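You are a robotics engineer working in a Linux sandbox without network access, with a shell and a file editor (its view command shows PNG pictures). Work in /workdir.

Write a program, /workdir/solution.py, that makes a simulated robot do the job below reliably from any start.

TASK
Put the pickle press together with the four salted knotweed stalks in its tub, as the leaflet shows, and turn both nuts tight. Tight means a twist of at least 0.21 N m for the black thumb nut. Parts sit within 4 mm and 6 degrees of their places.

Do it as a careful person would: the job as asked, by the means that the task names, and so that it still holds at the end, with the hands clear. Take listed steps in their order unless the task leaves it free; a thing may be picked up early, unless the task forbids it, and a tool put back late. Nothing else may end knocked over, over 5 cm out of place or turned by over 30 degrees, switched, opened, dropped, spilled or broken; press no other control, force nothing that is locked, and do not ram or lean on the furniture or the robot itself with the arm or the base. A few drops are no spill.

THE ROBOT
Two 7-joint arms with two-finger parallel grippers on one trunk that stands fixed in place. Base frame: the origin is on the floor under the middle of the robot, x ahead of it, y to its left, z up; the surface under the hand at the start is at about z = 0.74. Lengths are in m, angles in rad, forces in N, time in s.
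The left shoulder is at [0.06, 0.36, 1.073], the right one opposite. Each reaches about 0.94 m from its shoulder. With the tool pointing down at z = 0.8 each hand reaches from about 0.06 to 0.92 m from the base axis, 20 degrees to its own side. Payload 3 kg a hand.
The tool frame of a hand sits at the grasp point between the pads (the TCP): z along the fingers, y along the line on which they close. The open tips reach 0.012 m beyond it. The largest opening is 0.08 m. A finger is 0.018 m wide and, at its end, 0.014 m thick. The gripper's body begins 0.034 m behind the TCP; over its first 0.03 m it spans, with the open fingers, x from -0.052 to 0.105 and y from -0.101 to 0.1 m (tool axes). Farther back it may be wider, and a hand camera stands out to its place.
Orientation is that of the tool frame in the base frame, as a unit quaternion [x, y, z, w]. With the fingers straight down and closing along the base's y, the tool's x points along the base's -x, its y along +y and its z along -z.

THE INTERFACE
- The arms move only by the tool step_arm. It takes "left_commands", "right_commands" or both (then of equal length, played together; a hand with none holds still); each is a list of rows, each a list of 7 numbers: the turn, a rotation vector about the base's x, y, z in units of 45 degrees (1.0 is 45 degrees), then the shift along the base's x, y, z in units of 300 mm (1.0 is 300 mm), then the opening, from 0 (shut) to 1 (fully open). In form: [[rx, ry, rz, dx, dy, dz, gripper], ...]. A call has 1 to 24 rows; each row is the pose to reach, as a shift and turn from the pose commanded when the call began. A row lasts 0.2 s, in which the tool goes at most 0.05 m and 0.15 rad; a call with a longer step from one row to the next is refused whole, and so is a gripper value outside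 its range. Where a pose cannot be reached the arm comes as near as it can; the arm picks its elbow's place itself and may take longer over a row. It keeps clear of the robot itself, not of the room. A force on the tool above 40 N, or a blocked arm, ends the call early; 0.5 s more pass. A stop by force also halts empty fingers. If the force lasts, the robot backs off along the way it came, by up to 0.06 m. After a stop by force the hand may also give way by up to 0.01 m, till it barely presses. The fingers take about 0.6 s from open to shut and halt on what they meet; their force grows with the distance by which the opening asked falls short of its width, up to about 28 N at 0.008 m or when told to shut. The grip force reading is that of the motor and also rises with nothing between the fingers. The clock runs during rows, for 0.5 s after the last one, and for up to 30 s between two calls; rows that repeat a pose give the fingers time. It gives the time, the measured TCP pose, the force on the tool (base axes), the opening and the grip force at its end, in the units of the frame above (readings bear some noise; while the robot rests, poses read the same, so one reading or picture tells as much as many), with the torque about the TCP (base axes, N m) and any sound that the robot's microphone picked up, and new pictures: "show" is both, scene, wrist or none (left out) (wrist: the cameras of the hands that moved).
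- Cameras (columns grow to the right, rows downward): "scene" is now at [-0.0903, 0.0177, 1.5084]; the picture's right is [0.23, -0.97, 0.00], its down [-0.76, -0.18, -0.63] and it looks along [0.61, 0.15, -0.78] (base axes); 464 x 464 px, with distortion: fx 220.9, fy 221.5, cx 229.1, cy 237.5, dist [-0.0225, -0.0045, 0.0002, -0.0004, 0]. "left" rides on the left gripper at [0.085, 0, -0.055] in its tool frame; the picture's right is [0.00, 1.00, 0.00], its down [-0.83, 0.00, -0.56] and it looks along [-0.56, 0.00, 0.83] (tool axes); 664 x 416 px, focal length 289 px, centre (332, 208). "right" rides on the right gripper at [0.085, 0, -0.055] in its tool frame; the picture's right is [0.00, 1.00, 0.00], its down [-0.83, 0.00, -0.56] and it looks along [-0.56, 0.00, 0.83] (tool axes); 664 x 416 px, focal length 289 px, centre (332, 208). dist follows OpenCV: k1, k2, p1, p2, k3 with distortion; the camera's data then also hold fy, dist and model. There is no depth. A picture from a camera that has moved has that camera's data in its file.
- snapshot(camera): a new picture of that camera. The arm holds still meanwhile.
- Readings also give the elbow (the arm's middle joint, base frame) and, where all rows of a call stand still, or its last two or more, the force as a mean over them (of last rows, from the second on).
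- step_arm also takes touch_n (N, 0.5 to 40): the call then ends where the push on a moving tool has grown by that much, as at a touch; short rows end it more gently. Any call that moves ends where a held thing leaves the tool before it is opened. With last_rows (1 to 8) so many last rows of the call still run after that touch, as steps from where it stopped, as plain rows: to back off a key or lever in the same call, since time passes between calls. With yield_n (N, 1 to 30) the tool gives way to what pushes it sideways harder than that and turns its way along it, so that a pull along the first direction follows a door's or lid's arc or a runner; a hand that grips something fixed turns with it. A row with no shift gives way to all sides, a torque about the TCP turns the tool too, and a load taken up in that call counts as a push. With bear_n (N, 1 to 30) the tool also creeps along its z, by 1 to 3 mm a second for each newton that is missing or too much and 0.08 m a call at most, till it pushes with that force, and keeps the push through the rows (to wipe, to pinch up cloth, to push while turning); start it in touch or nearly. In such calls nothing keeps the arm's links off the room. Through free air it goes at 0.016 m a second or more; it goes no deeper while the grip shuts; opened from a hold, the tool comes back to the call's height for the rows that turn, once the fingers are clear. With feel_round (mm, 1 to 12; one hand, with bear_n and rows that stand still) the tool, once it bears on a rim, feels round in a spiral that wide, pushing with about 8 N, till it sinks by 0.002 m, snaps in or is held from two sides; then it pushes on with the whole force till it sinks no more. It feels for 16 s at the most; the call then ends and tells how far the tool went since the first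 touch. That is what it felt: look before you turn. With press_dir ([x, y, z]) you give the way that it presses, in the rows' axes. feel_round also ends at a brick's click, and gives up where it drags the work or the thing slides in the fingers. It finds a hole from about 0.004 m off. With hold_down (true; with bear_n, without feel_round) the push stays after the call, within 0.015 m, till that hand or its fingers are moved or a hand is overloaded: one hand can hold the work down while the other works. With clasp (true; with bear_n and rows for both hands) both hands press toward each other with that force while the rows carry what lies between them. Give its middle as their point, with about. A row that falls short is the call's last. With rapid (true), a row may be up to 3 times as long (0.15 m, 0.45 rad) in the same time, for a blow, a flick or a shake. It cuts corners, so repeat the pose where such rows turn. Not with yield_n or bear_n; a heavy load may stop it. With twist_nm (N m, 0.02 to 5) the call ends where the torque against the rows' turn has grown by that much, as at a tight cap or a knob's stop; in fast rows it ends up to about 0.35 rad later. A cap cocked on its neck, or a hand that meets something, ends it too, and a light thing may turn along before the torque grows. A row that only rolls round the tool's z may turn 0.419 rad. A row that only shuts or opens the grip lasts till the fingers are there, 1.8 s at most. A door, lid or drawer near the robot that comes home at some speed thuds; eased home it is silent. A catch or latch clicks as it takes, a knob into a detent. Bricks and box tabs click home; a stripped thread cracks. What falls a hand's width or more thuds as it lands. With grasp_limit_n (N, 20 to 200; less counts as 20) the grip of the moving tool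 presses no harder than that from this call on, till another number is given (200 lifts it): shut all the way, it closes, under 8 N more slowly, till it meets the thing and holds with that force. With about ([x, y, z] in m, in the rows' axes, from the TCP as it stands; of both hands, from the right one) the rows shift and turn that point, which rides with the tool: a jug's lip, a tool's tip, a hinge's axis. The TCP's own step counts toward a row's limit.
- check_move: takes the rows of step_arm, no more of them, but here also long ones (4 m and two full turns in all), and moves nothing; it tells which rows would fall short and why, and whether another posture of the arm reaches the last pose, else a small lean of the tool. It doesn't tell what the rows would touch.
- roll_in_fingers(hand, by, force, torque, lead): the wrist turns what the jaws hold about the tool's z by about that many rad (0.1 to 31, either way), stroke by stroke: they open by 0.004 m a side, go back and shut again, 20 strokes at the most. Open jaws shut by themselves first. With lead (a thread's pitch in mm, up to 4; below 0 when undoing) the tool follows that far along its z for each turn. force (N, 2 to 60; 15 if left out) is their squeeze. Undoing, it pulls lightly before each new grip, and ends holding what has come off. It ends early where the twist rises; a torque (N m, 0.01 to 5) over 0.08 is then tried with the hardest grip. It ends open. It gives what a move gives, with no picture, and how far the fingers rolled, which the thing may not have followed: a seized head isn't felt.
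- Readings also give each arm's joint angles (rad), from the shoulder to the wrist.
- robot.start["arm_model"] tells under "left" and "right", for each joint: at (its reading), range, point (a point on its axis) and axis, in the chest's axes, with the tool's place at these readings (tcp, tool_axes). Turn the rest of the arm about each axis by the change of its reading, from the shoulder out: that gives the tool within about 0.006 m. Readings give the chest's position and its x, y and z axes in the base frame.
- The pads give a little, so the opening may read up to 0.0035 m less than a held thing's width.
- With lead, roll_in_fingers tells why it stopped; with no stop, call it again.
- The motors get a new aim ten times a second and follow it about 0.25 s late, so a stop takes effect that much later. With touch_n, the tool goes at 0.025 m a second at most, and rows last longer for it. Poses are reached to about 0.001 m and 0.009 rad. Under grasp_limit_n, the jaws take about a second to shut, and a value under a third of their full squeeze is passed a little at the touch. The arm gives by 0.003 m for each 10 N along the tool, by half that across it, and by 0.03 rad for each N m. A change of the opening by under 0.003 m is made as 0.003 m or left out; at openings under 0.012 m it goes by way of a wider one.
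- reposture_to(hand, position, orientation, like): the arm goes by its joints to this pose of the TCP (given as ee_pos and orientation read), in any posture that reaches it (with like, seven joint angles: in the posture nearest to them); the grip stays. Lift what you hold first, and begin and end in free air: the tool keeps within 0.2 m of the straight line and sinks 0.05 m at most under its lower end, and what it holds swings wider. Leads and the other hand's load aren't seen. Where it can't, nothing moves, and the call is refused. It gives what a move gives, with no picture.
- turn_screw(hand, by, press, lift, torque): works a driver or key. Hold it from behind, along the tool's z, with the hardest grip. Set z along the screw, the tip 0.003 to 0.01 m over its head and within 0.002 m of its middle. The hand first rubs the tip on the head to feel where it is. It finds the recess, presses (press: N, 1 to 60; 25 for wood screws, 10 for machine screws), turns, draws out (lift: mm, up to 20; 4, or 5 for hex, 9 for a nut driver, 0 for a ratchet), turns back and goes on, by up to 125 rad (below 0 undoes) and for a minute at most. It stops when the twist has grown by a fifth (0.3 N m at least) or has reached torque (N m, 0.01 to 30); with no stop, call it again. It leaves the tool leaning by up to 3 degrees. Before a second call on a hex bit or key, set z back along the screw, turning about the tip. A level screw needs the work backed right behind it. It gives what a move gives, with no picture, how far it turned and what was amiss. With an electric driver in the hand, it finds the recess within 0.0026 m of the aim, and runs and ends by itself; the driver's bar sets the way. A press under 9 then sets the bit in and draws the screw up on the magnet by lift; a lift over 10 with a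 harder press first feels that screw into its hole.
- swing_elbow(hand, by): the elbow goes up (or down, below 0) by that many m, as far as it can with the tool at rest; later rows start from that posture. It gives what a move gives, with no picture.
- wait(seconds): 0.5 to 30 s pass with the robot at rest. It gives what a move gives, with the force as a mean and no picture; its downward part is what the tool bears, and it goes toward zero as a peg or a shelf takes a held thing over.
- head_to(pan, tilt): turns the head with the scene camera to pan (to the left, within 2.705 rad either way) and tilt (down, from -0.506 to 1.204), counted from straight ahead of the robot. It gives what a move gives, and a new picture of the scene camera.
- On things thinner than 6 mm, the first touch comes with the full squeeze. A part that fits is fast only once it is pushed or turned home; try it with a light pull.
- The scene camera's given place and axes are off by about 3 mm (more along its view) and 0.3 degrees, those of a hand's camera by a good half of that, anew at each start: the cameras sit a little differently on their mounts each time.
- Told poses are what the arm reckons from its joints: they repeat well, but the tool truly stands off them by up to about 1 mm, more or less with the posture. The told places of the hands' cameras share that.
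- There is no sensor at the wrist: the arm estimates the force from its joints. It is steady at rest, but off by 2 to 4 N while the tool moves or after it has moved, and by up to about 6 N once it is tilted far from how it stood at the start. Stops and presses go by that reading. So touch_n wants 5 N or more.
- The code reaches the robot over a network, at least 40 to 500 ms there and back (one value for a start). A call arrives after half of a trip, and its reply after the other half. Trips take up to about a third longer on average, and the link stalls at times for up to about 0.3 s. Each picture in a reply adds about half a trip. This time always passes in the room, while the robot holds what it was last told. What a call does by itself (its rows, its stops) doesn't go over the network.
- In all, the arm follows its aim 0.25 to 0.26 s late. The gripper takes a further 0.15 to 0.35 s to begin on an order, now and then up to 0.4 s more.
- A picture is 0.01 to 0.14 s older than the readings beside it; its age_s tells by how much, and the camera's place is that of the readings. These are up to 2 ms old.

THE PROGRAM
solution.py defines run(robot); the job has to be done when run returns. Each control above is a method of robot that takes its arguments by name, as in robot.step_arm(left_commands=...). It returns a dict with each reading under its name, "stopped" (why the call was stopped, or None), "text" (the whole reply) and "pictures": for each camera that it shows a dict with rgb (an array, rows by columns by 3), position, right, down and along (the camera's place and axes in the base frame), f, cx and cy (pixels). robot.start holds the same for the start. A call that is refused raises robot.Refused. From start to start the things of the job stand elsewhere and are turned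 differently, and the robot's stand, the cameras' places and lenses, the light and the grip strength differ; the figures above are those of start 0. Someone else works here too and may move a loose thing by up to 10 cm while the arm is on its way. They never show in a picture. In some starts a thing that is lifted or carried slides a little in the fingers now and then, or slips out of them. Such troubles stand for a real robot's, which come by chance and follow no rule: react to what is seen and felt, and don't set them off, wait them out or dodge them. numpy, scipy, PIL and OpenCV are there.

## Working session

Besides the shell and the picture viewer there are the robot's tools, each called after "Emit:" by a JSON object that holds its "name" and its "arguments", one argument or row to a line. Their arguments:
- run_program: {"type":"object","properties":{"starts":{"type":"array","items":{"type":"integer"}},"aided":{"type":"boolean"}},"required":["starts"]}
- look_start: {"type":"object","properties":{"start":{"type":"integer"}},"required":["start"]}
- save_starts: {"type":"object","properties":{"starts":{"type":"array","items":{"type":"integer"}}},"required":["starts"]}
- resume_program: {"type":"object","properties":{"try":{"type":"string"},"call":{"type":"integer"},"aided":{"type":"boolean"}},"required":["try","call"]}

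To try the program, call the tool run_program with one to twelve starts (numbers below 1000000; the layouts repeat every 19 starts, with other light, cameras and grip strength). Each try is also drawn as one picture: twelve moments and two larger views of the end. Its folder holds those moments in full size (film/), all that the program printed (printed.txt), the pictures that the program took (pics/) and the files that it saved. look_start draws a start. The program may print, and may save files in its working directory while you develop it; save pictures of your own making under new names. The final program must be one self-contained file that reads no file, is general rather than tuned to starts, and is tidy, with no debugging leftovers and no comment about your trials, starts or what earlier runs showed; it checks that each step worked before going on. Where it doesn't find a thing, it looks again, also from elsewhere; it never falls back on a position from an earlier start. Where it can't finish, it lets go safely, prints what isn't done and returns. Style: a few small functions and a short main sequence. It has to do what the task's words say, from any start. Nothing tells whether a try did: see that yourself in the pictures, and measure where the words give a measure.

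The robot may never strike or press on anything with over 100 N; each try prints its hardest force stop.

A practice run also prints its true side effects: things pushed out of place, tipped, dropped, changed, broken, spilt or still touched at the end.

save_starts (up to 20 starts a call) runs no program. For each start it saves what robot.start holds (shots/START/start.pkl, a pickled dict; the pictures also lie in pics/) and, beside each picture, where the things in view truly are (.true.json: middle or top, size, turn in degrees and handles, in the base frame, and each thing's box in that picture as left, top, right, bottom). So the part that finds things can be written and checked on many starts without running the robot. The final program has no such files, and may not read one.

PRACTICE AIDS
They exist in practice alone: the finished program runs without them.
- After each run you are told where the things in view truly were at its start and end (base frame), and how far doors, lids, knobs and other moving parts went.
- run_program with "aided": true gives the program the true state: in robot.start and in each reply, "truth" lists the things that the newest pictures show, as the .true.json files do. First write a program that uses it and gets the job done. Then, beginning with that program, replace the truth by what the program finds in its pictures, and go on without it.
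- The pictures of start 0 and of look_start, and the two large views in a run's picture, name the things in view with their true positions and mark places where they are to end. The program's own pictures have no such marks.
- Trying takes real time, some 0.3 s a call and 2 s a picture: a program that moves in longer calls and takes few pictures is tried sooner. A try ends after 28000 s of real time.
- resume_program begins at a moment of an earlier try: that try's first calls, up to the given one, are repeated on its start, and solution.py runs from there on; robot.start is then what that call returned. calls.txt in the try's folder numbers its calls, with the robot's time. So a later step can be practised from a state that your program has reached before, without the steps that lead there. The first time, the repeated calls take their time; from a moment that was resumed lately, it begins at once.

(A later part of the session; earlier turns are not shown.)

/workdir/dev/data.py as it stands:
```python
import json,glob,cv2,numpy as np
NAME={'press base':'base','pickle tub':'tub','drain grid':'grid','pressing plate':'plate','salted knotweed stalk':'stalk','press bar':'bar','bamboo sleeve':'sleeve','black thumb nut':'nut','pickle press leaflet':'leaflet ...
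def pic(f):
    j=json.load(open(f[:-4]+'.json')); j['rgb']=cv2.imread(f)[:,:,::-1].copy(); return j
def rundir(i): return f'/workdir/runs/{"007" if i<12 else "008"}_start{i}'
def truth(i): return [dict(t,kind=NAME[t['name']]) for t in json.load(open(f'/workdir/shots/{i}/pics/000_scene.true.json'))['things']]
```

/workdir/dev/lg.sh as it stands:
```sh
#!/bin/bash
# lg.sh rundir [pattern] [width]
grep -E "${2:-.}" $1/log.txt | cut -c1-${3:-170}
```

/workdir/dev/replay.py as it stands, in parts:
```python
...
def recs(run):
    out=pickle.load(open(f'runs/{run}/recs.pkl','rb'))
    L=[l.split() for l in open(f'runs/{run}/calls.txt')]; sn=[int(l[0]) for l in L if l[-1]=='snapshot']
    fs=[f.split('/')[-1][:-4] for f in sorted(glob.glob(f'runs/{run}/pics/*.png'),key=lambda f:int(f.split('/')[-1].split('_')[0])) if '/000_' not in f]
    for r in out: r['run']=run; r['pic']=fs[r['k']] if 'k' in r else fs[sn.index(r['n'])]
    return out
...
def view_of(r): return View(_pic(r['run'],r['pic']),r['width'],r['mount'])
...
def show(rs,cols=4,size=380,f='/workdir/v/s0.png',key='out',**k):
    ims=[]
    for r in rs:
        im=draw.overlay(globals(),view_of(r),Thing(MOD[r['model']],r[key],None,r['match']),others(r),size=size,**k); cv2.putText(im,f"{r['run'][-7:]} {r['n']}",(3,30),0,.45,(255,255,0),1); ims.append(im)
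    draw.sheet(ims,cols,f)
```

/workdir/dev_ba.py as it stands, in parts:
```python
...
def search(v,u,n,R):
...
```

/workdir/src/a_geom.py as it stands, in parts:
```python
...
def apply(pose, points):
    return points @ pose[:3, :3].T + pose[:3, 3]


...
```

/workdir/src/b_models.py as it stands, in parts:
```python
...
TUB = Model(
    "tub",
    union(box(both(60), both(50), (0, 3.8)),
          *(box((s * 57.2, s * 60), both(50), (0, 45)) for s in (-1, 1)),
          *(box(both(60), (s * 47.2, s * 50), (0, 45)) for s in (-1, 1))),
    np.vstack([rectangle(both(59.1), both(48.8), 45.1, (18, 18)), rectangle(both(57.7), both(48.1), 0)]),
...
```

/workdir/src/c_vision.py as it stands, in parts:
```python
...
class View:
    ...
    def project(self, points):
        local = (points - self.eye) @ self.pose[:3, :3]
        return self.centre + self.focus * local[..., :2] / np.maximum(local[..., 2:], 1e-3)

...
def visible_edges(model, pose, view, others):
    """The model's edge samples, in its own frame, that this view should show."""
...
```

```bash
cd /workdir; for s in 19 32 22; do echo == $s; grep -v "step {'touch" runs/012_start$s/log.txt | awk '/PICK grid/{exit} {print}' | grep -E "PICK|insert|wayin|TROUBLE|refit (tub|base)" | cut -c1-150 | head -24; done
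```

```text
== 19
[15 21s] PICK tub left at [0.489 0.351 0.749] g[0] cost 0.2 lean 0,0
[18 26s]  refit tub m0.68/0.75 d[-0.3  1.7  0.1] r[ 0.1  0.1 -0.1] err[-0.6  0.   0.6] yaw-88
[26 36s]  refit tub held m0.38/0.45 d[-0.8 -0.   0.1] r[-0.1  0.6 -0.4] err[ 0.1 -0.3 -0.1] yaw-5
[26 36s]  refit base m0.73 d[-0. -0. -0.] r[-0.1  0.1  0. ] err[ 0.3 -0.8 -0. ] yaw-5
[28 38s]  refit tub held m0.33/0.46 d[-0.3  1.2  1.4] r[ 1.7 -0.6 -0.6] err[-1.1 -0.3  0.9] yaw-4
[28 38s]  refit base m0.65 d[-0.   0.  -0.1] r[ 0. -0.  0.] err[-0.2 -0.4 -0.1] yaw-5
[72 82s]  wayin False calls 39 from d[ 0.4 -1.1  6.2] r[ 0.2  0.  -0.1] to d[3.7 0.8 4.7] r[ 0.1 -0.1 -0.3]
[73 84s]  insert False d[ 4.4  2.7 15.1] r[0.4 0.2 0.4]
[76 86s]  refit tub held m0.33/0.38 d[-0.7  0.1 -0. ] r[0.2 0.9 0. ] err[-0.8  0.2  0.7] yaw-4
[76 86s]  refit base m0.72 d[0.1 0.  0. ] r[-0.  0.  0.] err[-0.7 -0.2  0. ] yaw-4
[78 87s]  refit tub held m0.42/0.47 d[-0.5  0.   0.1] r[ 0.   0.7 -0. ] err[-0.5 -0.4  0.5] yaw-3
[78 87s]  refit base m0.65 d[ 0.   0.  -0.1] r[ 0. -0. -0.] err[-0.4 -0.1 -0.1] yaw-4
[118 128s]  wayin False calls 37 from d[0.4 0.7 3.7] r[-0.7  0.   0. ] to d[3.8 3.6 2.5] r[-0.2 -0.  -0.4]
[119 129s]  insert False d[ 4.2  5.  18.3] r[-0.1  0.   0.1]
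[122 131s]  refit tub held m0.40/0.50 d[-1.1  1.1  2.2] r[1.7 0.1 1.4] err[-2.1  0.6  2.7] yaw-2
[122 131s]  refit base m0.72 d[ 0.2  0.1 -0. ] r[-0.  0. -0.] err[-0.3 -0.4 -0. ] yaw-3
[124 133s]  refit tub held m0.42/0.41 d[-0.3 -0.   0. ] r[-0.   0.4  0.1] err[-2.3  0.4  2.2] yaw-3
[124 133s]  refit base m0.65 d[ 0.   0.  -0.1] r[-0. -0.  0.] err[-0.  -0.3 -0.1] yaw-3
[134 143s]  wayin True calls 7 from d[-0.1 -0.5 11.5] r[-0.   0.  -0.3] to d[-2.7 -0.4  8.5] r[-0.4  0.3 -0.1]
[177 187s]  wayin False calls 41 from d[ 0.6 -0.2  6. ] r[-0.5 -0.1  0. ] to d[3.6 1.8 5.5] r[-0.3 -0.2 -0.3]
[178 188s]  insert False d[ 1.3  1.8 18.3] r[-0.2 -0.1 -0.2]
[181 190s]  refit tub held m0.46/0.55 d[-0.2  0.1  0.1] r[0.2 0.5 0.2] err[-1.6  0.5  2.6] yaw-3
[181 190s]  refit base m0.72 d[ 0.  -0.2 -0. ] r[-0.1  0.1 -0. ] err[-0.6 -0.3 -0. ] yaw-4
[183 192s]  refit tub held m0.43/0.42 d[-0.1  0.   0.1] r[ 0.1 -0.  -0. ] err[-1.5  0.2  2.2] yaw-4
== 32
[15 20s] PICK tub left at [0.608 0.341 0.74 ] g[0] cost 0.3 lean 0,0
[18 25s]  refit tub m0.61/0.61 d[-0.5 -0.8  0.1] r[-0.1 -0.   0.1] err[0.6 0.2 0.6] yaw118
[25 36s]  refit tub held m0.43/0.44 d[-0.2 -0.9  0.2] r[-0.7  0.3  0.3] err[-0.4 -0.4 -0.5] yaw85
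[25 36s]  refit base m0.57 d[-0.   0.1 -0. ] r[ 0.1 -0.   0. ] err[ 0.7 -0.5 -0. ] yaw-95
[27 37s]  refit tub held m0.36/0.55 d[2.  1.7 1.8] r[-0.7 -2.5  0.6] err[0.8 1.8 1.1] yaw84
[27 37s]  refit base m0.63 d[ 0.   0.  -0.1] r[-0.  0.  0.] err[ 0.8 -0.3 -0.1] yaw-95
[33 43s]  wayin True calls 4 from d[ 0.1 -0.7 11. ] r[-0.2 -0.  -0.1] to d[1.6 1.4 8.8] r[-0.6  0.1 -0. ]
[40 50s]  wayin True calls 6 from d[0.2 0.2 7.9] r[-0.9  0.2  0.1] to d[1.2 1.8 5.8] r[ 0.7 -0.3  0.1]
[83 92s]  wayin False calls 41 from d[ 0.5 -0.1  3.8] r[-0.  -0.1  0.3] to d[2.9 1.8 3.5] r[0.1 0.3 0.2]
[84 93s]  insert False d[ 6.2  5.9 17.8] r[0.1 0.2 0.2]
[87 95s]  refit tub held m0.42/0.69 d[0.2 1.1 4.2] r[ 1.2 -0.1  0.1] err[1.4 2.3 5.6] yaw83
[87 95s]  refit base m0.64 d[ 0.   0.  -0.1] r[ 0. -0.  0.] err[ 0.2 -0.6 -0.1] yaw-96
[89 97s]  refit tub held m0.65/0.61 d[ 0.1 -0.  -0.1] r[-0.2 -0.2 -0.1] err[1.3 3.  4.7] yaw83
[89 97s]  refit base m0.68 d[-0.   0.  -0.1] r[-0.1  0.   0. ] err[-0.3 -0.4 -0.1] yaw-96
[134 142s]  wayin False calls 41 from d[ 0.5 -0.1 11.2] r[-0.2  0.   0.4] to d[ 3.9  2.1 10.9] r[ 0.2 -0.2 -0.1]
[135 142s]  insert False d[ 3.7  3.8 14.2] r[ 0.3 -0.1 -0.1]
[138 145s]  refit tub held m0.53/0.60 d[-0.2 -0.8  0.3] r[-1.3  0.3  0.1] err[1.3 3.  4.4] yaw84
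[138 145s]  refit base m0.68 d[ 0.1  0.2 -0. ] r[ 0.  -0.1 -0. ] err[ 0.1 -0.8 -0. ] yaw-97
[140 147s]  refit tub held m0.59/0.59 d[-0.  -0.2  0.2] r[-0.4  0.1 -0. ] err[1.5 2.2 5.3] yaw82
[140 147s]  refit base m0.68 d[ 0.   0.1 -0.1] r[-0.1 -0.1  0. ] err[ 0.2  0.1 -0.1] yaw-97
[184 190s]  wayin False calls 41 from d[-0.1 -0.3 11.5] r[-0.3  0.  -0.2] to d[ 2.9  2.6 11.1] r[ 0.3 -0.1  0.1]
[185 191s]  insert False d[ 3.3  3.1 17.9] r[ 0.1 -0.1 -0.1]
[188 193s]  refit tub held m0.60/0.66 d[-0.1 -0.7  0.1] r[-1.1  0.1  0.1] err[1.6 2.8 4.8] yaw82
[188 193s]  refit base m0.71 d[ 0.  0. -0.] r[-0.  -0.1 -0. ] err[ 0.6 -0.6 -0. ] yaw-97
== 22
[15 22s] PICK tub left at [0.449 0.357 0.749] g[0] cost 0.3 lean 0,0
[18 28s]  refit tub m0.65/0.65 d[-0.3  2.   0. ] r[-0.2  0.1  0.2] err[ 0.1 -0.7  0.8] yaw-90
[26 40s]  refit tub held m0.53/0.68 d[ 0.2 -2.4  0.4] r[-2.  -0.4  0.1] err[-0.4 -2.8  0.6] yaw-94
[26 40s]  refit base m0.76 d[0.  0.1 0. ] r[ 0.  -0.1  0. ] err[ 0.1 -0.3  0. ] yaw-94
[28 42s]  refit tub held m0.54/0.51 d[-0.1 -0.3 -0. ] r[-0.2  0.1  0.1] err[ 0.2 -3.3  0.4] yaw-94
[28 42s]  refit base m0.71 d[-0.   0.   0.1] r[ 0.   0.1 -0. ] err[ 0.  -0.2  0.1] yaw-94
[69 91s]  wayin False calls 37 from d[ 0.2 -0.4  4.9] r[ 0.2 -0.5  0. ] to d[2.6 1.6 4.6] r[ 0.3 -0.2 -0. ]
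[70 92s]  insert False d[ 3.5  2.4 18.1] r[ 0.2 -0.3  0.1]
[73 95s]  refit tub held m0.48/0.61 d[-0.1  1.8 -0.6] r[2.4 0.2 1.1] err[-0.1 -2.5  0.1] yaw-94
[73 95s]  refit base m0.65 d[0.1 0.1 0.1] r[-0. -0. -0.] err[-0.5 -0.4  0.1] yaw-94
[75 97s]  refit tub held m0.42/0.56 d[1.3 4.9 3.5] r[ 0.5 -1.2 -0.9] err[0.9 2.2 3.1] yaw-96
[75 97s]  refit base m0.75 d[0. 0. 0.] r[-0.   0.1 -0. ] err[ 0.  -0.2  0. ] yaw-94
[80 103s]  wayin True calls 2 from d[ 0.8  0.6 11. ] r[ 0.  -0.  -0.2] to d[ 1.2 -1.1  8.3] r[-0.1  0.   0.3]
[124 157s]  wayin False calls 43 from d[-0.3  0.1  8.2] r[-0.1 -0.2  0.2] to d[2.4 3.4 7.8] r[ 0. -0.  0.]
[125 158s]  insert False d[ 4.3  2.1 18.1] r[ 0. -0.  0.]
[128 160s]  refit tub held m0.52/0.62 d[-0.3 -0.6  0.2] r[-0.7  0.4 -0. ] err[0.2 2.3 3.5] yaw-95
[128 160s]  refit base m0.72 d[0.2 0.1 0. ] r[ 0. -0.  0.] err[-0.2 -0.5  0. ] yaw-95
[130 162s]  refit tub held m0.52/0.65 d[ 0.6 -1.4 -1.5] r[-2.  -1.1  0.3] err[0.3 1.2 0.9] yaw-95
[130 162s]  refit base m0.72 d[ 0.  0. -0.] r[-0.  0. -0.] err[-0.2 -0.2 -0. ] yaw-95
[171 211s]  wayin True calls 36 from d[ 0.6 -0.   7.3] r[-0.1  0.1 -0. ] to d[-0.3 -3.8  4.8] r[ 0.5  0.3 -0.1]
[213 261s]  wayin False calls 41 from d[ 0.2 -0.7  3.7] r[-0.1  0.1 -0.2] to d[2.5 1.4 3.5] r[0.2 0.1 0.1]
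[214 262s]  insert False d[ 2.3 -2.1 18.3] r[0.4 0.1 0.1]
[217 265s]  refit tub held m0.54/0.69 d[0.4 0.8 3.6] r[-0.5 -0.2  0. ] err[0.9 2.5 4.3] yaw-96
[217 265s]  refit base m0.74 d[ 0. -0.  0.] r[-0. -0. -0.] err[-0.  -0.8  0. ] yaw-95
```

```bash
cd /workdir && python3 - <<'E'
exec(open('dev/replay.py').read())
ims=[]
for run,n in (('012_start19',28),('012_start32',27),('012_start22',28),('012_start19',18)):
    r=[r for r in recs(run) if r['n']==n and r['model']=='tub'][0]
    im=cv2.imread(f"runs/{run}/pics/{r['pic']}.png")[::-1,::-1].copy()
    v=view_of(r); e=visible_edges(TUB,r['pose'],v,[]); p=v.shape-1-v.project(apply(r['pose'],e[:,:3]))
    for q in p: cv2.circle(im,(int(q[0]*4),int(q[1]*4)),3,(0,0,255),-1,cv2.LINE_AA,2)
    ims.append(im)
cv2.imwrite('v/a.png',np.vstack([np.hstack(ims[:2]),np.hstack(ims[2:])]))
E
```

```text
(no output)
```

View /workdir/v/a.png

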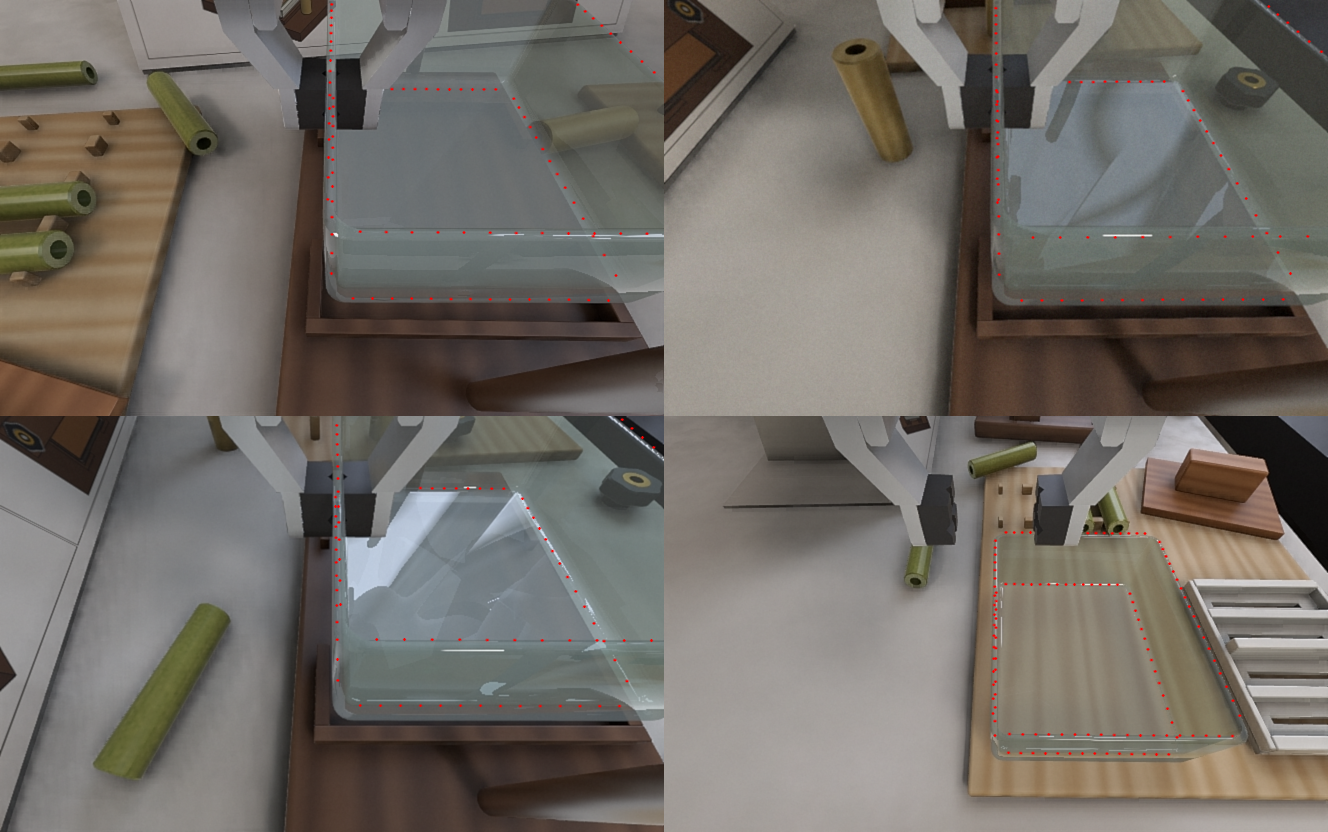

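```bash
cd /workdir && python3 - <<'E'
exec(open('dev/replay.py').read())
ims=[]
for run,n in (('012_start19',26),('012_start22',26),('011_start7',28),('011_start2',28)):
    r=[r for r in recs(run) if r['n']==n and r['model']=='tub'][0]
    im=cv2.imread(f"runs/{run}/pics/{r['pic']}.png")[::-1,::-1].astype(np.float32)
    c=im[40:330,300:664]; g=c.mean(2,keepdims=True); m=cv2.GaussianBlur(c,(0,0),12)
    c=np.clip(128+(c-m)*4+(m-m.mean())*0.5,0,255).astype(np.uint8)
    ims.append(cv2.resize(c,None,fx=1.9,fy=1.9,interpolation=cv2.INTER_CUBIC))
cv2.imwrite('v/a.png',np.vstack([np.hstack(ims[:2]),np.hstack(ims[2:])]))
E
```

```text
(no output)
```

View /workdir/v/a.png

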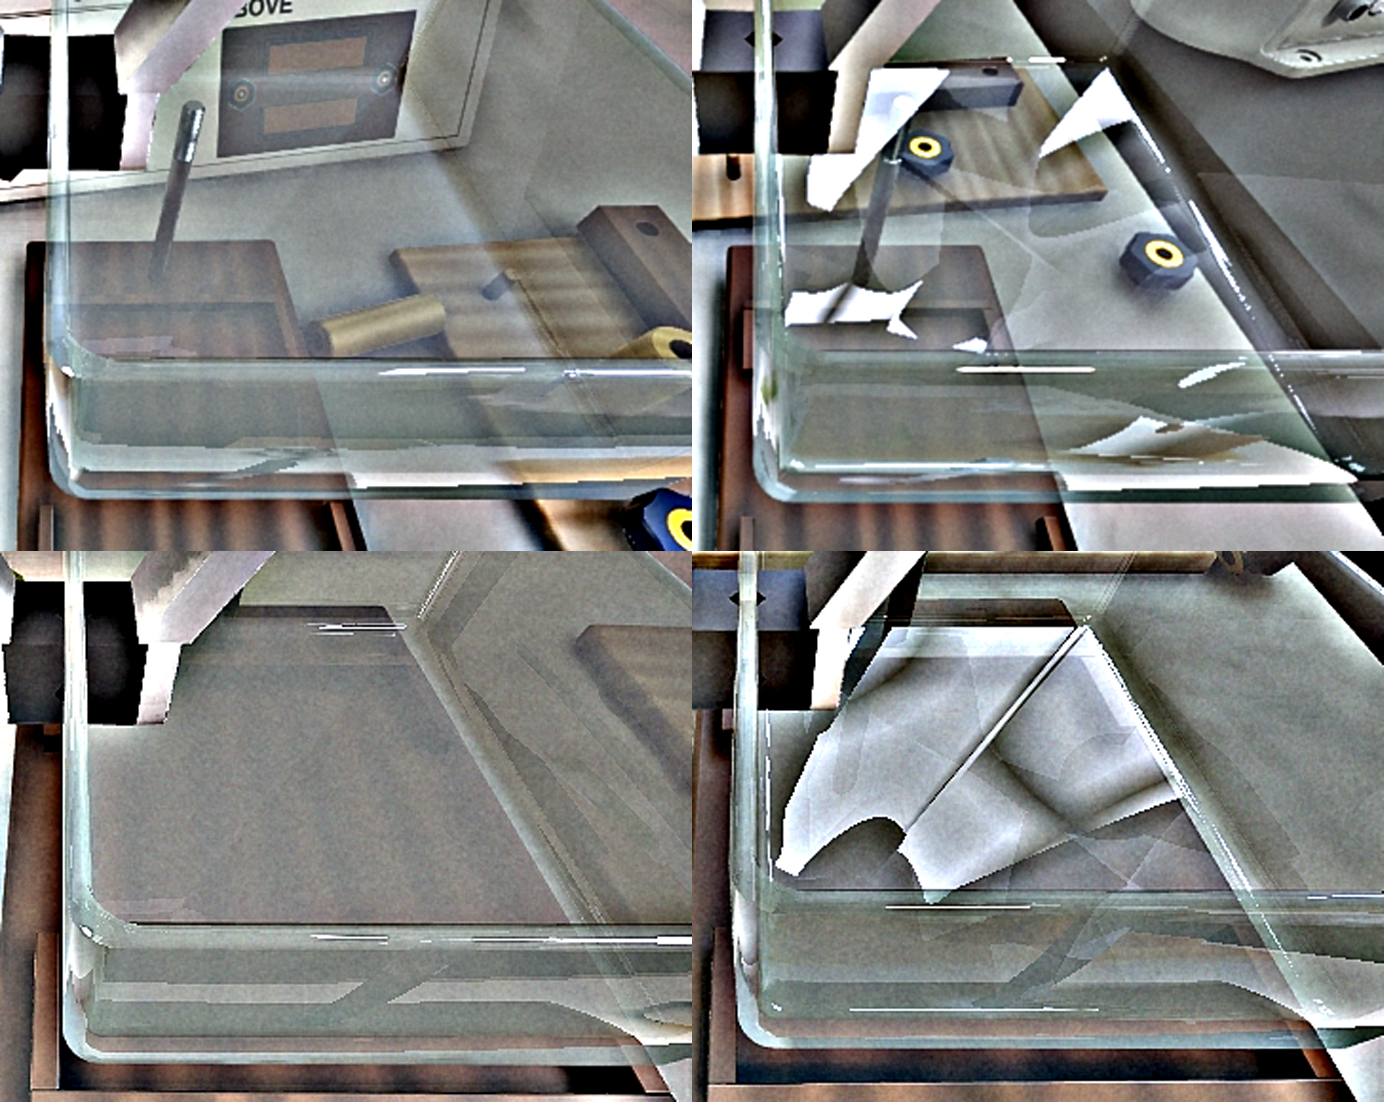

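```bash
cd /workdir && dev/lg.sh runs/012_start27 'PICK tub|wayin|insert False|TROUBLE|identify|refit tub m|height' 190 | head -40; echo; for s in 20 22 23 24 25 28 31 33 34; do echo == $s; dev/lg.sh runs/012_start$s 'wayin|insert False|TROUBLE|SET|PICK' 130 | awk '/PICK/{p=$4; next} {print p,$0}' | grep -v "^tub.*wayin False" | head -12; done
```

```text
[12 11s] identify False lea0.77 fit0.90 pla0.53 bar0.92 gri0.61 tub0.59 sta0.80 sta0.77 sta0.66 sta0.65 nut0.90 nut0.88 sle0.87 sle0.85 seated 0 | plateerr[ 2.7  1.6 -9.2] yaw-90 griderr[ 2.
[18 24s] identify True lea0.76 pic0.66 fit0.84 pla0.87 bar0.90 gri0.86 tub0.61 sta0.86 sta0.87 sta0.84 sta0.82 nut0.90 nut0.79 sle0.88 sle0.87 seated 0 | 
[21 35s] PICK tub left at [0.645 0.36  0.746] g[0] cost 0.2 lean 6,0
[24 39s]  refit tub m0.44/0.46 d[-1.8 -0.3  0.5] r[-0.3 -0.  -0.7] err[-0.2  1.1  1.1] yaw-178
[24 39s] TROUBLE the tub is not where it was
[37 52s] identify True lea0.77 pic0.66 fit0.90 pla0.90 bar0.90 gri0.91 tub0.67 sta0.88 sta0.87 sta0.87 sta0.87 nut0.90 nut0.87 sle0.87 sle0.86 seated 0 | 
[40 61s] PICK tub left at [0.646 0.36  0.745] g[0] cost 0.2 lean 6,0
[43 65s]  refit tub m0.42/0.45 d[-1.8 -1.6  0.7] r[-1.2  0.  -0.1] err[0.3 0.9 0.3] yaw-178
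[43 65s] TROUBLE the tub is not where it was
[56 79s] identify True lea0.77 pic0.66 fit0.90 pla0.90 bar0.92 gri0.89 tub0.69 sta0.88 sta0.88 sta0.88 sta0.86 nut0.89 nut0.87 sle0.90 sle0.85 seated 0 | 
[59 87s] PICK tub left at [0.645 0.36  0.745] g[0] cost 0.2 lean 7,0
[62 91s]  refit tub m0.38/0.38 d[-1.9 -1.   0.4] r[-1.   0.1 -0.6] err[0.1 1.1 0.3] yaw-178
[62 91s] TROUBLE the tub is not where it was
[75 105s] identify True lea0.76 pic0.66 fit0.90 pla0.91 bar0.92 gri0.90 tub0.67 sta0.90 sta0.88 sta0.86 sta0.86 nut0.90 nut0.88 sle0.90 sle0.85 seated 0 | 
[78 114s] PICK tub left at [0.648 0.36  0.745] g[0] cost 0.2 lean 2,0
[81 117s]  refit tub m0.46/0.38 d[-1.2 -2.8  0.2] r[-0.3  0.7  2. ] err[ 2.1 -0.2 -0.3] yaw-178
[81 117s] TROUBLE the tub is not where it was
[94 131s] identify True lea0.75 pic0.77 fit0.88 pla0.89 bar0.92 gri0.87 tub0.73 sta0.86 sta0.84 sta0.83 sta0.82 nut0.89 nut0.88 sle0.87 sle0.88 seated 0 | tuberr[ 4.1  2.3 -1. ] yaw-178
[97 140s] PICK tub left at [0.649 0.36  0.745] g[0] cost 0.2 lean 4,0
[100 144s]  refit tub m0.54/0.36 d[-1.1 -3.   0.1] r[-0.2  0.6  0.6] err[ 3.2 -0.6 -1. ] yaw-178
[147 192s]  wayin False calls 34 from d[-0.   0.   3.2] r[0.2 0.5 0.1] to d[1.6 2.1 3.4] r[ 0.1 -0.2 -0.4]
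[148 193s]  insert False d[ 2.1  2.5 17.8] r[ 0.2 -0.7 -0.2]
[164 208s]  wayin True calls 7 from d[ 1.3 -0.2  7.2] r[-0.1 -0.2  0.1] to d[-0.9 -0.8  4.2] r[-0.   0.3 -0.1]
[169 213s]  refit tub m0.54/0.62 d[-0.2 -0.5  0.6] r[0.2 1.1 1.3] err[ 1.1 -3.3 -3.3] yaw93
[190 239s]  wayin True calls 2 from d[ 0.5 -0.3  5.5] r[ 0.4  0.  -0.1] to d[ 0.6 -2.1  1.7] r[-0.1 -0.1  0.3]
[314 374s]  wayin True calls 11 from d[ 0.3  0.6 17.8] r[-0.  -0.   0.1] to d[-0.6  4.1 15.3] r[-0.3 -0.1 -0.2]
[356 416s]  wayin False calls 40 from d[-0.1 -0.3 10.5] r[-0.  -0.  -0.1] to d[3.3 2.9 9.6] r[ 0.1  0.1 -0.1]
[357 418s]  insert False d[ 2.9  7.4 29. ] r[0.  0.4 0.1]
[369 428s]  wayin True calls 4 from d[-0.4 -0.5 19.7] r[-0.3 -0.  -0. ] to d[ 1.   1.2 17.6] r[-0.4 -0.1 -0. ]
[381 440s]  wayin True calls 11 from d[ 0.4  0.1 16.8] r[-0.3  0.1 -0.1] to d[-0.6  3.3 14.7] r[-0.3  0.   0.1]
[386 446s]  wayin True calls 4 from d[ 0.6  0.2 13.4] r[-0.3  0.1 -0.1] to d[ 2.2  2.4 10.6] r[-0.2  0.1  0.2]
[398 457s]  wayin True calls 11 from d[ 0.5  0.1 10.6] r[-0.1  0.2  0.1] to d[0.7 4.2 8.3] r[ 0.1 -0.   0.2]
[439 497s]  wayin True calls 40 from d[-0.1 -0.8  7.7] r[ 0.2 -0.1  0.1] to d[3.3 1.6 5.6] r[-0.  -0.   0.1]
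[440 499s]  insert False d[ 7.9 15.3 27.1] r[-0.1  0.   0.2]
[558 636s]  nut height 7.54 count 7.55
[625 761s] TROUBLE the press is not where it was
[639 780s] identify True lea0.78 pic0.88 fit0.96 seated 12 | stalkerr[ 3.3  1.9 -0.1] yaw163
[645 794s]  nut height 0.25 count -0.14
[658 808s]  nut height 0.04 count -0.14
[663 820s]  nut height 7.73 count 7.55

== 20
== 22
tub [70 92s]  insert False d[ 3.5  2.4 18.1] r[ 0.2 -0.3  0.1]
tub [80 103s]  wayin True calls 2 from d[ 0.8  0.6 11. ] r[ 0.  -0.  -0.2] to d[ 1.2 -1.1  8.3] r[-0.1  0.   0.3]
tub [125 158s]  insert False d[ 4.3  2.1 18.1] r[ 0. -0.  0.]
tub [171 211s]  wayin True calls 36 from d[ 0.6 -0.   7.3] r[-0.1  0.1 -0. ] to d[-0.3 -3.8  4.8] r[ 0.5  0.3 -0.1]
tub [214 262s]  insert False d[ 2.3 -2.1 18.3] r[0.4 0.1 0.1]
tub [264 321s]  insert False d[ 3.3  3.1 18. ] r[ 0.3 -0.1  0.4]
tub [264 321s] TROUBLE the tub does not go into its place
tub [265 323s] SET DOWN [0.45  0.348 0.749]
sleeve [522 692s]  wayin False calls 37 from d[-0.   0.  94.7] r[-0.   0.2 -0.2] to d[ 2.   2.  95.5] r[ 0.1  0.1 -0. ]
sleeve [523 693s]  insert False d[  0.6   1.7 105.2] r[ 0.1  0.1 -0. ]
== 23
tub [38 52s]  wayin True calls 7 from d[ 0.2 -0.3  4.4] r[-0.   0.6 -0.1] to d[-1.5 -1.1  2.3] r[ 0.3 -0.  -0.1]
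nut [270 376s] TROUBLE the fingers met something on their way to the nut
== 24
tub [43 49s]  wayin True calls 12 from d[-0.  -0.   4.1] r[-0.3  0.5  0.1] to d[-0.8  1.9  1.6] r[ 0.5  0.4 -0.4]
bar [252 281s]  wayin True calls 7 from d[-0.3 -0.3  6.5] r[0.2 0.2 0.1] to d[-1.1 -0.   4.1] r[-0.2  0.4  0.1]
== 25
tub [70 97s]  insert False d[ 3.9  2.1 18.3] r[-0.1  0.4 -0. ]
tub [89 119s]  wayin True calls 10 from d[ 0.5 -0.2  3.9] r[-0.1 -0.2  0.1] to d[ 2.5 -1.8  1.2] r[-0.1  0.  -0. ]
sleeve [244 346s]  wayin True calls 6 from d[-0.7 -0.1 56.8] r[ 0.1 -0.1  0.3] to d[-1.8  0.3 53. ] r[ 0.3  0.1 -0.3]
== 28
grid [54 68s]  wayin True calls 2 from d[ 2.2 -0.6 34.8] r[-1.2 -0.1  0.4] to d[ 1.9 -3.  31.7] r[-0.4  0.3 -0.2]
grid [68 81s]  wayin True calls 12 from d[ 1.6 -1.3 31.6] r[-2.3  0.2 -0.6] to d[ 2.   2.1 27.7] r[-0.1 -0.1  0.4]
stalk [162 181s] TROUBLE the stalk does not sit in its place
stalk [186 216s] TROUBLE the fingers missed the stalk
stalk [210 251s] TROUBLE the fingers missed the stalk
stalk [233 285s] TROUBLE the fingers missed the stalk
stalk [256 319s] TROUBLE the fingers missed the stalk
stalk [279 353s] TROUBLE the fingers missed the stalk
== 31
bar [227 318s]  wayin True calls 2 from d[ 0.3  0.2 12.3] r[-0.1  0.1 -0.2] to d[-0.3 -0.6  8.5] r[ 0.3 -0.3  0.3]
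== 33
tub [48 68s]  wayin True calls 15 from d[ 0.5 -0.4  4.9] r[-0.1 -0.3  0.1] to d[-0.4 -2.6  2.4] r[ 0.3 -0.1  0.2]
sleeve [214 303s] TROUBLE the fingers met something on their way to the sleeve
sleeve [238 350s] TROUBLE the fingers met something on their way to the sleeve
sleeve [262 397s] TROUBLE the fingers met something on their way to the sleeve
sleeve [286 446s] TROUBLE the fingers met something on their way to the sleeve
sleeve [310 494s] TROUBLE the fingers met something on their way to the sleeve
sleeve [334 544s] TROUBLE the fingers met something on their way to the sleeve
== 34
tub [46 57s]  wayin True calls 15 from d[0.5 0.1 6.1] r[-0.1  0.1  0.1] to d[-0.7 -2.2  3.9] r[-0.7 -0.1 -0.1]
tub [65 75s]  wayin True calls 18 from d[-0.4  0.8  3.9] r[-0.3 -0.   0. ] to d[-2.6  2.3  1.6] r[-0.4  0.3  0.1]
stalk [172 198s] TROUBLE the stalk does not sit in its place
sleeve [252 300s]  wayin True calls 5 from d[ 0.7  0.7 72.7] r[ 0.  -0.   0.1] to d[ 1.5  1.1 69.2] r[ 0.  -0.   0.5]
bar [287 339s]  wayin True calls 11 from d[-0.2  0.7 34.3] r[ 0.  -0.3 -0.4] to d[ 2.2 -0.1 30.6] r[ 0.5 -0.  -0.1]
```

```bash
cd /workdir && grep -B7 -m1 "TROUBLE the fingers met" runs/012_start33/log.txt | cut -c1-260; echo; grep -B5 -m1 "TROUBLE the fingers met" runs/012_start23/log.txt | cut -c1-260; echo;  grep -B4 -m1 "TROUBLE the fingers met" runs/011_start2/log.txt | cut -c1-260; echo; grep -B6 -A6 -m1 "TROUBLE the stalk" runs/012_start28/log.txt | cut -c1-200; echo;  grep -B4 -A3 -m1 "TROUBLE the stalk" runs/012_start34/log.txt | cut -c1-200; echo; grep -B3 -m1 "TROUBLE the press" runs/012_start27/log.txt | cut -c1-200
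```

```text
[198 276s]  refit base m0.82 d[-0.1 -0.   0. ] r[-0.  -0.1  0. ] err[-0.6 -0.5  0. ] yaw-98
[201 283s]  insert True d[-0.3 -0.   1.8] r[0.3 0.1 0. ]
[205 287s]  refit press m0.72/0.72 d[0.  0.2 0. ] r[-0.  -0.1 -0.1] err[-0.5 -0.3  0. ] yaw-98
[205 287s]  refit base m0.77 d[-0.  0. -0.] r[-0.  -0.1  0.1] err[-0.6 -0.2 -0. ] yaw-98
[205 287s]  refit sleeve m0.87 d[-0.4  0.   0.4] r[ 0.2 -0.4 -0. ] err[ 0.3 -0.4 -0.3] yaw-58
[206 287s] PICK sleeve right at [ 0.692 -0.278  0.75 ] g[5] cost 8.4 lean 42,48
[211 299s]  refit sleeve m0.92 d[0.3 0.3 0. ] r[-0.   0.  -0.4] err[-0.9  0.6  0.4] yaw-83
[214 303s] TROUBLE the fingers met something on their way to the sleeve

[261 362s]  refit press m0.78/0.79 d[-0.1 -0.2  0.1] r[ 0.  -0.   0.1] err[1.2 0.9 0.1] yaw53
[261 362s]  refit base m0.87 d[-0. -0. -0.] r[-0.  0. -0.] err[ 1.2  0.9 -0. ] yaw53
[261 362s]  refit nut m0.93 d[-0.2 -0.  -0. ] r[ 0.1  0.2 -0.7] err[0.9 0.7 0.3] yaw83
[264 367s] PICK nut left at [ 0.241 -0.212  0.74 ] g[0] cost 0.9 lean 0,0
[267 373s]  refit nut m0.87 d[-1.  -1.8 -0.1] r[ 0.  -0.1  3.9] err[-0.5 -0.5  0.4] yaw13
[270 376s] TROUBLE the fingers met something on their way to the nut

[308 352s]  refit nut held m0.85 d[ 0.1  0.  -0. ] r[ 0.  -0.1 -0.7] err[ 0.2 -0.6  0.7] yaw149
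[310 355s]   step {'touch_n': 8} stopped in row 1 (left hand): the force on the tool changed by as much as was asked; the c  T -0.04 F [2.0, -1.8, 1.6] w 0.0323 q7 -0.168 z 0.77
[314 358s] PICK nut left at [0.351 0.373 0.749] g[0] cost 0.6 lean 0,0
[318 363s]  refit nut m0.94 d[ 0.3 -0.2  0. ] r[-0.  -0.1  0.8] err[-0.2 -0.3  0.6] yaw150
[321 366s] TROUBLE the fingers met something on their way to the nut

[155 175s]  refit press m0.73/0.73 d[-0.5 -0.4  0. ] r[-0.  -0.  -0.1] err[-0.8  0.7  0. ] yaw-90
[155 175s]  refit base m0.78 d[-0.1  0.1 -0.1] r[-0.  -0.  -0.1] err[-0.9  0.7 -0.1] yaw-90
[158 178s]  insert True d[-0.6 -0.1 39.8] r[ 0.  -0.2 -0.3]
[162 181s]  refit press m0.70/0.70 d[-0.3 -0.1 -0. ] r[0.  0.1 0.2] err[-1.1  0.6 -0. ] yaw-90
[162 181s]  refit base m0.81 d[-0.1  0.1 -0.1] r[ 0.   0.1 -0.1] err[-1.1  0.6 -0.1] yaw-90
[162 181s]  refit stalk m0.74/0.86 d[-0.3  0.6  1.7] r[ 0.5  3.9 -0.6] err[-0.3  0.3 -2.3] yaw0
[162 181s] TROUBLE the stalk does not sit in its place
[175 196s] identify True lea0.86 pic0.85 fit0.95 pla0.89 bar0.89 sta0.59 nut0.87 nut0.85 sle0.93 sle0.91 seated 5 | stalkerr[ 7.8 -0.6 48.1] yaw180
[178 204s] PICK stalk left at [ 0.469 -0.046  0.824] g[0] cost 2.7 lean 11,0
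[181 209s]  refit stalk m0.57/0.75 d[0.8 6.1 0.3] r[ -0.7  -0.9 -13.2] err[ 8.6  5.5 48.5] yaw180
[186 216s] TROUBLE the fingers missed the stalk
[199 232s] identify True lea0.85 pic0.86 fit0.95 pla0.84 bar0.87 sta0.57 nut0.87 nut0.87 sle0.90 sle0.89 seated 5 | stalkerr[ 7.5 -2.2 50.1] yaw180
[202 240s] PICK stalk left at [ 0.469 -0.047  0.826] g[0] cost 2.6 lean 9,0

[168 194s]  insert True d[-0.2  0.3 32.5] r[ 0.  -0.2 -0.2]
[172 198s]  refit press m0.70/0.78 d[0.2 0.2 0.2] r[-0. -0. -0.] err[0.9 0.1 0.2] yaw173
[172 198s]  refit base m0.85 d[ 0.1 -0.1  0. ] r[-0.  -0.  -0.1] err[ 1. -0.  0.] yaw173
[172 198s]  refit stalk m0.59/0.80 d[-5.7  1.5  2.2] r[ 1.7  4.3 -0.5] err[-4.   0.5  2.3] yaw-97
[172 198s] TROUBLE the stalk does not sit in its place
[186 218s] identify True lea0.80 pic0.88 fit0.92 pla0.93 bar0.90 nut0.92 nut0.90 sle0.92 sle0.88 seated 6 | 
[189 227s] PICK plate right at [0.302 0.176 0.749] g[0] cost 0.2 lean 0,0
[192 231s]  refit plate m0.89 d[-0.2  0.2  0.2] r[0.2 0.2 0.1] err[-0.7 -0.2 -0.5] yaw14

[622 758s]   step {'twist_nm': 0.35} stopped in row 3 (right hand): the torque grew by the amount asked; the commanded pose is   T -0.45 F [0.6, -0.6, 1.1] w 0.028 q7 -2.442 z 0.855
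[622 758s]  rolled -1 of -30
[625 761s]  refit press m0.38/0.40 d[-0.5  0.1  0.1] r[-0.1 -0.  -0.4] err[-26.7   3.5   0.1] yaw-107
[625 761s] TROUBLE the press is not where it was
```

```bash
cd /workdir && cat dev/calib.py; for d in runs/011* runs/012*; do grep -h "held" $d/log.txt | grep -v tub | python3 -c "
import sys,re,numpy as np
for l in sys.stdin:
    m=re.search(r'd\[(.*?)\] r\[(.*?)\]',l); d=np.array(m[1].split(),float); r=np.array(m[2].split(),float)
    if np.linalg.norm(d)>2.2 or np.linalg.norm(r)>3 and 'nut' not in l: print('$d'[9:],l.strip()[:130])
"; done
```

```text
exec(open('dev/replay.py').read())
def all_edges(model,pose,view):
    eye=apply(inv(pose),view.eye)/MM; edges=[model.edges]
    for x,radius,bottom,top in model.tubes:
        toward=np.arctan2(eye[1],eye[0]-x)
        for a in toward+np.array([-1,1])*np.arccos(min(1,radius/np.hypot(eye[0]-x,eye[1]))):
            at=x+radius*np.cos(a),radius*np.sin(a); edges.append(line((*at,bottom),(*at,top),16))
    return np.vstack(edges)
def calib(make,p0,items,iters=6,sig=None):
    """items: (view,pose,spread,others)"""
    p=np.array(p0,float); poses=[it[1] for it in items]; n=len(p); sig=np.ones(n) if sig is None else np.array(sig)
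    for it in range(iters):
        m=make(p); ms=[make(p+0.01*e) for e in np.eye(n)]
        H=np.diag(1/sig**2); g=-(p-p0)/sig**2; keep=[]; mm=[]
        for k,(view,pose0,spread,oth) in enumerate(items):
            pose=poses[k]; E=all_edges(m,pose,view); V=visible_edges(m,pose,view,oth)
            mask=(np.abs(E[:,None,:3]-V[None,:,:3]).sum(2)<1e-9).any(1) if len(V) else np.zeros(len(E),bool)
            if mask.sum()<12: keep.append(None); continue
            w=carried(pose,E[mask]); pts=w[:,:3]; reach=4 if it<2 else 3
            across,off,st=strongest(view,w,reach); px=view.project(pts)
            J=((view.project(pts+1e-5*np.eye(3)[:,None])-px)*across).sum(2).T/1e-5; J=np.hstack([J,np.cross(pts-pose[:3,3],J)])
            P=np.array([((view.project(apply(pose,all_edges(q,pose,view)[mask][:,:3]))-px)*across).sum(1)/0.01 for q in ms]).T
            W=st/(1+(off/(0.3*reach))**2)**2; T=np.linalg.inv(spread)
            s=np.r_[pose[:3,3]-pose0[:3,3],rotvec(pose0,pose)]
            A=np.linalg.inv(T+(J.T*W)@J); B=(J.T*W)@P; b=(J.T*W)@off-T@s
            H+=(P.T*W)@P-B.T@A@B; g+=(P.T*W)@off-B.T@A@b; keep.append((A,B,b)); mm.append((st/(1+(off/1.2)**2)).mean())
        dp=np.linalg.solve(H,g); p=p+dp
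        for k,x in enumerate(keep):
            if x: c=x[0]@(x[2]-x[1]@dp); poses[k]=moved(poses[k],c[:3],c[3:])
    print('p',p.round(2),'sd',np.sqrt(np.diag(np.linalg.inv(H))).round(2),'match',np.mean(mm).round(3))
    d=np.array([(a[:3,3]-it[1][:3,3])*1e3 for a,it in zip(poses,items)]); print('dz',d[:,2].round(1))
    return p,poses
def uniq(R,name):
    out={}
    for r in R:
        if r['model']==name: out.setdefault((r['run'],r['n']),r)
    return list(out.values())
def at_truth(r,pose):
    e=terr(r,pose); return moved(pose,-e*MM)
start10 [92 129s]  refit stalk held m0.54/0.89 d[3.  0.5 2.8] r[ 0.7 -4.3  0.2] err[2.8 0.4 2.1] yaw100
start10 [115 155s]  refit stalk held m0.64/0.81 d[1.8 0.4 2.1] r[ 0.7 -2.6 -0.2] err[2.  0.3 1.2] yaw-80
start10 [117 157s]  refit stalk held m0.69/0.87 d[-2.6 -0.5 -1.4] r[-0.4  2.3  0.3] err[-0.7 -0.3 -0.2] yaw-80
start7 [88 122s]  refit stalk held m0.59/0.87 d[1.4 0.1 1.9] r[ 0.2 -1.8  0.4] err[2.4 1.1 0.3] yaw-87
start7 [90 124s]  refit stalk held m0.71/0.84 d[-3.1 -0.1 -2. ] r[0.1 2.7 0. ] err[ 0.1  0.9 -1.6] yaw-87
start20 [49 58s]  refit grid held m0.56/0.78 d[-0.3 -0.7 -2.5] r[-3.6  1.3  0.1] err[-0.3  0.1 -0.4] yaw161
start22 [526 695s]  refit sleeve held m0.43/0.88 d[-4.  -2.6  1.5] r[-5.   8.1  0.2] err[-0.1  0.1  0.4] yaw-96
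start23 [101 144s]  refit stalk held m0.63/0.82 d[-1.1 -1.4  1.8] r[-0.8  0.7 -0.4] err[-0.1 -0.3  1.5] yaw-38
start23 [123 173s]  refit stalk held m0.56/0.80 d[-0.9 -1.1  2.1] r[-1.   1.  -0.4] err[ 1.1 -0.1  0.7] yaw-37
start24 [62 74s]  refit grid held m0.58/0.72 d[-1.3  0.1 -2.3] r[0.2 4.3 0.1] err[-0.   0.4  0.3] yaw-88
start24 [85 101s]  refit stalk held m0.61/0.83 d[0.  1.4 1.8] r[ 0.9 -0.2  0.3] err[0.4 1.2 0.6] yaw2
start24 [214 236s]  refit sleeve held m0.68/0.93 d[-0.   2.8  0.7] r[ 0.  -0.   0.1] err[-0.6  0.5  0.2] yaw-23
start25 [127 175s]  refit stalk held m0.72/0.88 d[-2.2  0.6  1.3] r[0.4 1.4 0.1] err[0.  0.1 1. ] yaw77
start25 [168 237s]  refit stalk held m0.37/0.84 d[-0.3  0.1 -3.1] r[0.2 1.5 0.5] err[ 0.2 -0.4  1.7] yaw77
start27 [231 284s]  refit stalk held m0.56/0.75 d[-0.1  2.8  1.6] r[ 1.1 -0.1  0. ] err[0.7 1.9 2.2] yaw2
start27 [233 286s]  refit stalk held m0.65/0.82 d[ 0.1 -2.6 -2.2] r[-4.4 -0.3 -0.2] err[ 0.8 -0.9  0. ] yaw2
start27 [360 419s]  refit plate held m0.37/0.76 d[ 0.4 -5.7  0.8] r[-11.9  -0.8   0.2] err[ 1.  -0.6  0.7] yaw-87
start27 [443 501s]  refit plate held m0.32/0.93 d[ 0.4 -4.4  0.6] r[-9.6 -0.8  0.2] err[ 0.7 -0.6  0.4] yaw-87
start28 [153 174s]  refit stalk held m0.50/0.66 d[ 2.3 -0.1  0.8] r[ 0.1 -1.4 -0.5] err[ 0.7  1.1 -1. ] yaw-1
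start34 [103 122s]  refit stalk held m0.63/0.89 d[ 3.  -0.2  2.5] r[ 0.4 -0.6 -0.1] err[2.2 0.3 2.5] yaw-97
start34 [142 166s]  refit stalk held m0.72/0.84 d[ 2.1 -0.2  1.9] r[-0.3 -0.3  0.2] err[1.1 0.4 1.2] yaw-97
start34 [163 189s]  refit stalk held m0.65/0.86 d[ 2.3 -0.2  2.4] r[-0.1 -1.3  0.2] err[2.4 0.  2.2] yaw-97
```

```bash
cd /workdir && awk '/^.(59[0-9]|6[012][0-9]) /' runs/012_start27/log.txt | grep -E "step|rolled" | sed -e 's/stopped in row/row/; s/(right hand): the torque grew by the amount asked; the commanded pose is//' | cut -c1-150 | head -40; echo; grep -h "twist_nm': 0.35" runs/01[12]*/log.txt | sed -e 's/.*stopped in row/row/; s/(.*pose is.* T/T/' | cut -c1-20 | tr '\n' ';'
```

```text
[591 700s]   step {'twist_nm': 0.3}   T -0.09 F [0.5, 0.1, 0.9] w 0.0278 q7 1.52 z 0.8574
[591 700s]  rolled -240 of -240
[596 710s]   step {'twist_nm': 0.3}   T -0.1 F [0.9, 1.7, 0.3] w 0.0278 q7 1.531 z 0.8564
[596 710s]  rolled -240 of -240
[600 719s]   step {'twist_nm': 0.3}   T -0.29 F [-0.2, 1.3, 0.5] w 0.0278 q7 0.278 z 0.8564
[600 719s]  rolled -164 of -163
[601 721s]   step {'twist_nm': 0.2} row 5    T -0.03 F [0.3, -0.4, -0.1] w 0.0278 q7 0.564 z 0.8563
[601 721s]  rolled -18 of -77
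[606 732s]   step {'twist_nm': 0.35}   T 0.04 F [0.9, 0.2, 1.3] w 0.0278 q7 -1.843 z 0.855
[606 732s]  rolled -30 of -30
[610 739s]   step {'twist_nm': 0.2} row 12   T -0.4 F [1.4, 0.5, 2.3] w 0.0278 q7 -2.007 z 0.8554
[610 739s]  rolled -50 of -240
[614 750s]   step {'twist_nm': 0.35}   T 0.05 F [-1.1, 0.1, -0.4] w 0.028 q7 -2.471 z 0.8549
[614 750s]  rolled -30 of -30
[618 754s]   step {'twist_nm': 0.2} row 2    T -0.47 F [1.2, 1.1, 0.3] w 0.0278 q7 -2.464 z 0.855
[618 754s]  rolled -1 of -240
[622 758s]   step {'twist_nm': 0.35} row 3    T -0.45 F [0.6, -0.6, 1.1] w 0.028 q7 -2.442 z 0.855
[622 758s]  rolled -1 of -30

row 7 T -0.05 F [-2.;row 14 T 0.26 F [-0.;row 3 T -0.21 F [-1.;[332 438s]   step {';row 5 T -0.05 F [2.1;row 7 T -0.02 F [2.5;row 16 T -0.06 F [-0;row 3 T -0.12 F [1.1;row 7 T -0.12 F [1.9;row 10 T 0.0 F [1.1,;[284 380s]   step {';[325 469s]   step {';row 3 T -0.4 F [0.5,;row 3 T -0.15 F [2.5;row 4 T -0.12 F [-1.;row 8 T -0.04 F [1.4;row 20 T 0.03 F [3.0;row 8 T -0.04 F [2.9;row 4 T -0.03 F [-0.;row 3 T 0.17 F [-1.5;row 4 T 0.39 F [2.0,;[359 552s]   step {';row 8 T 0.22 F [0.7,;row 9 T 0.11 F [-3.0;row 4 T 0.15 F [2.0,;row 15 T -0.25 F [-1;[405 534s]   step {';row 3 T -0.12 F [0.8;row 13 T -0.28 F [2.;row 11 T 0.02 F [-2.;row 11 T 0.02 F [-0.;row 5 T -0.05 F [1.7;[606 732s]   step {';[614 750s]   step {';row 3 T -0.45 F [0.6;row 3 T -0.32 F [2.3;row 6 T 0.09 F [-0.1;row 2 T -0.36 F [-0.;[299 435s]   step {';[326 495s]   step {';row 11 T -0.06 F [-0;[388 627s]   step {';row 11 T -0.13 F [0.;row 3 T -0.05 F [-2.;[352 431s]   step {';[360 448s]   step {';row 7 T -0.03 F [1.8;row 11 T 0.07 F [1.9;row 3 T 0.28 F [0.7,;
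```

```bash
cd /workdir && python3 - <<'E'
exec(open('dev/replay.py').read())
L=[]
for run,n in (('012_start34',163),('011_start10',92),('012_start25',168),('012_start28',153)):
    L+=[r for r in recs(run) if r['n']==n and r['model']=='stalk'][:1]
show(L,cols=2,size=520,key='pose',pad=10)
E
```

```text
(no output)
```

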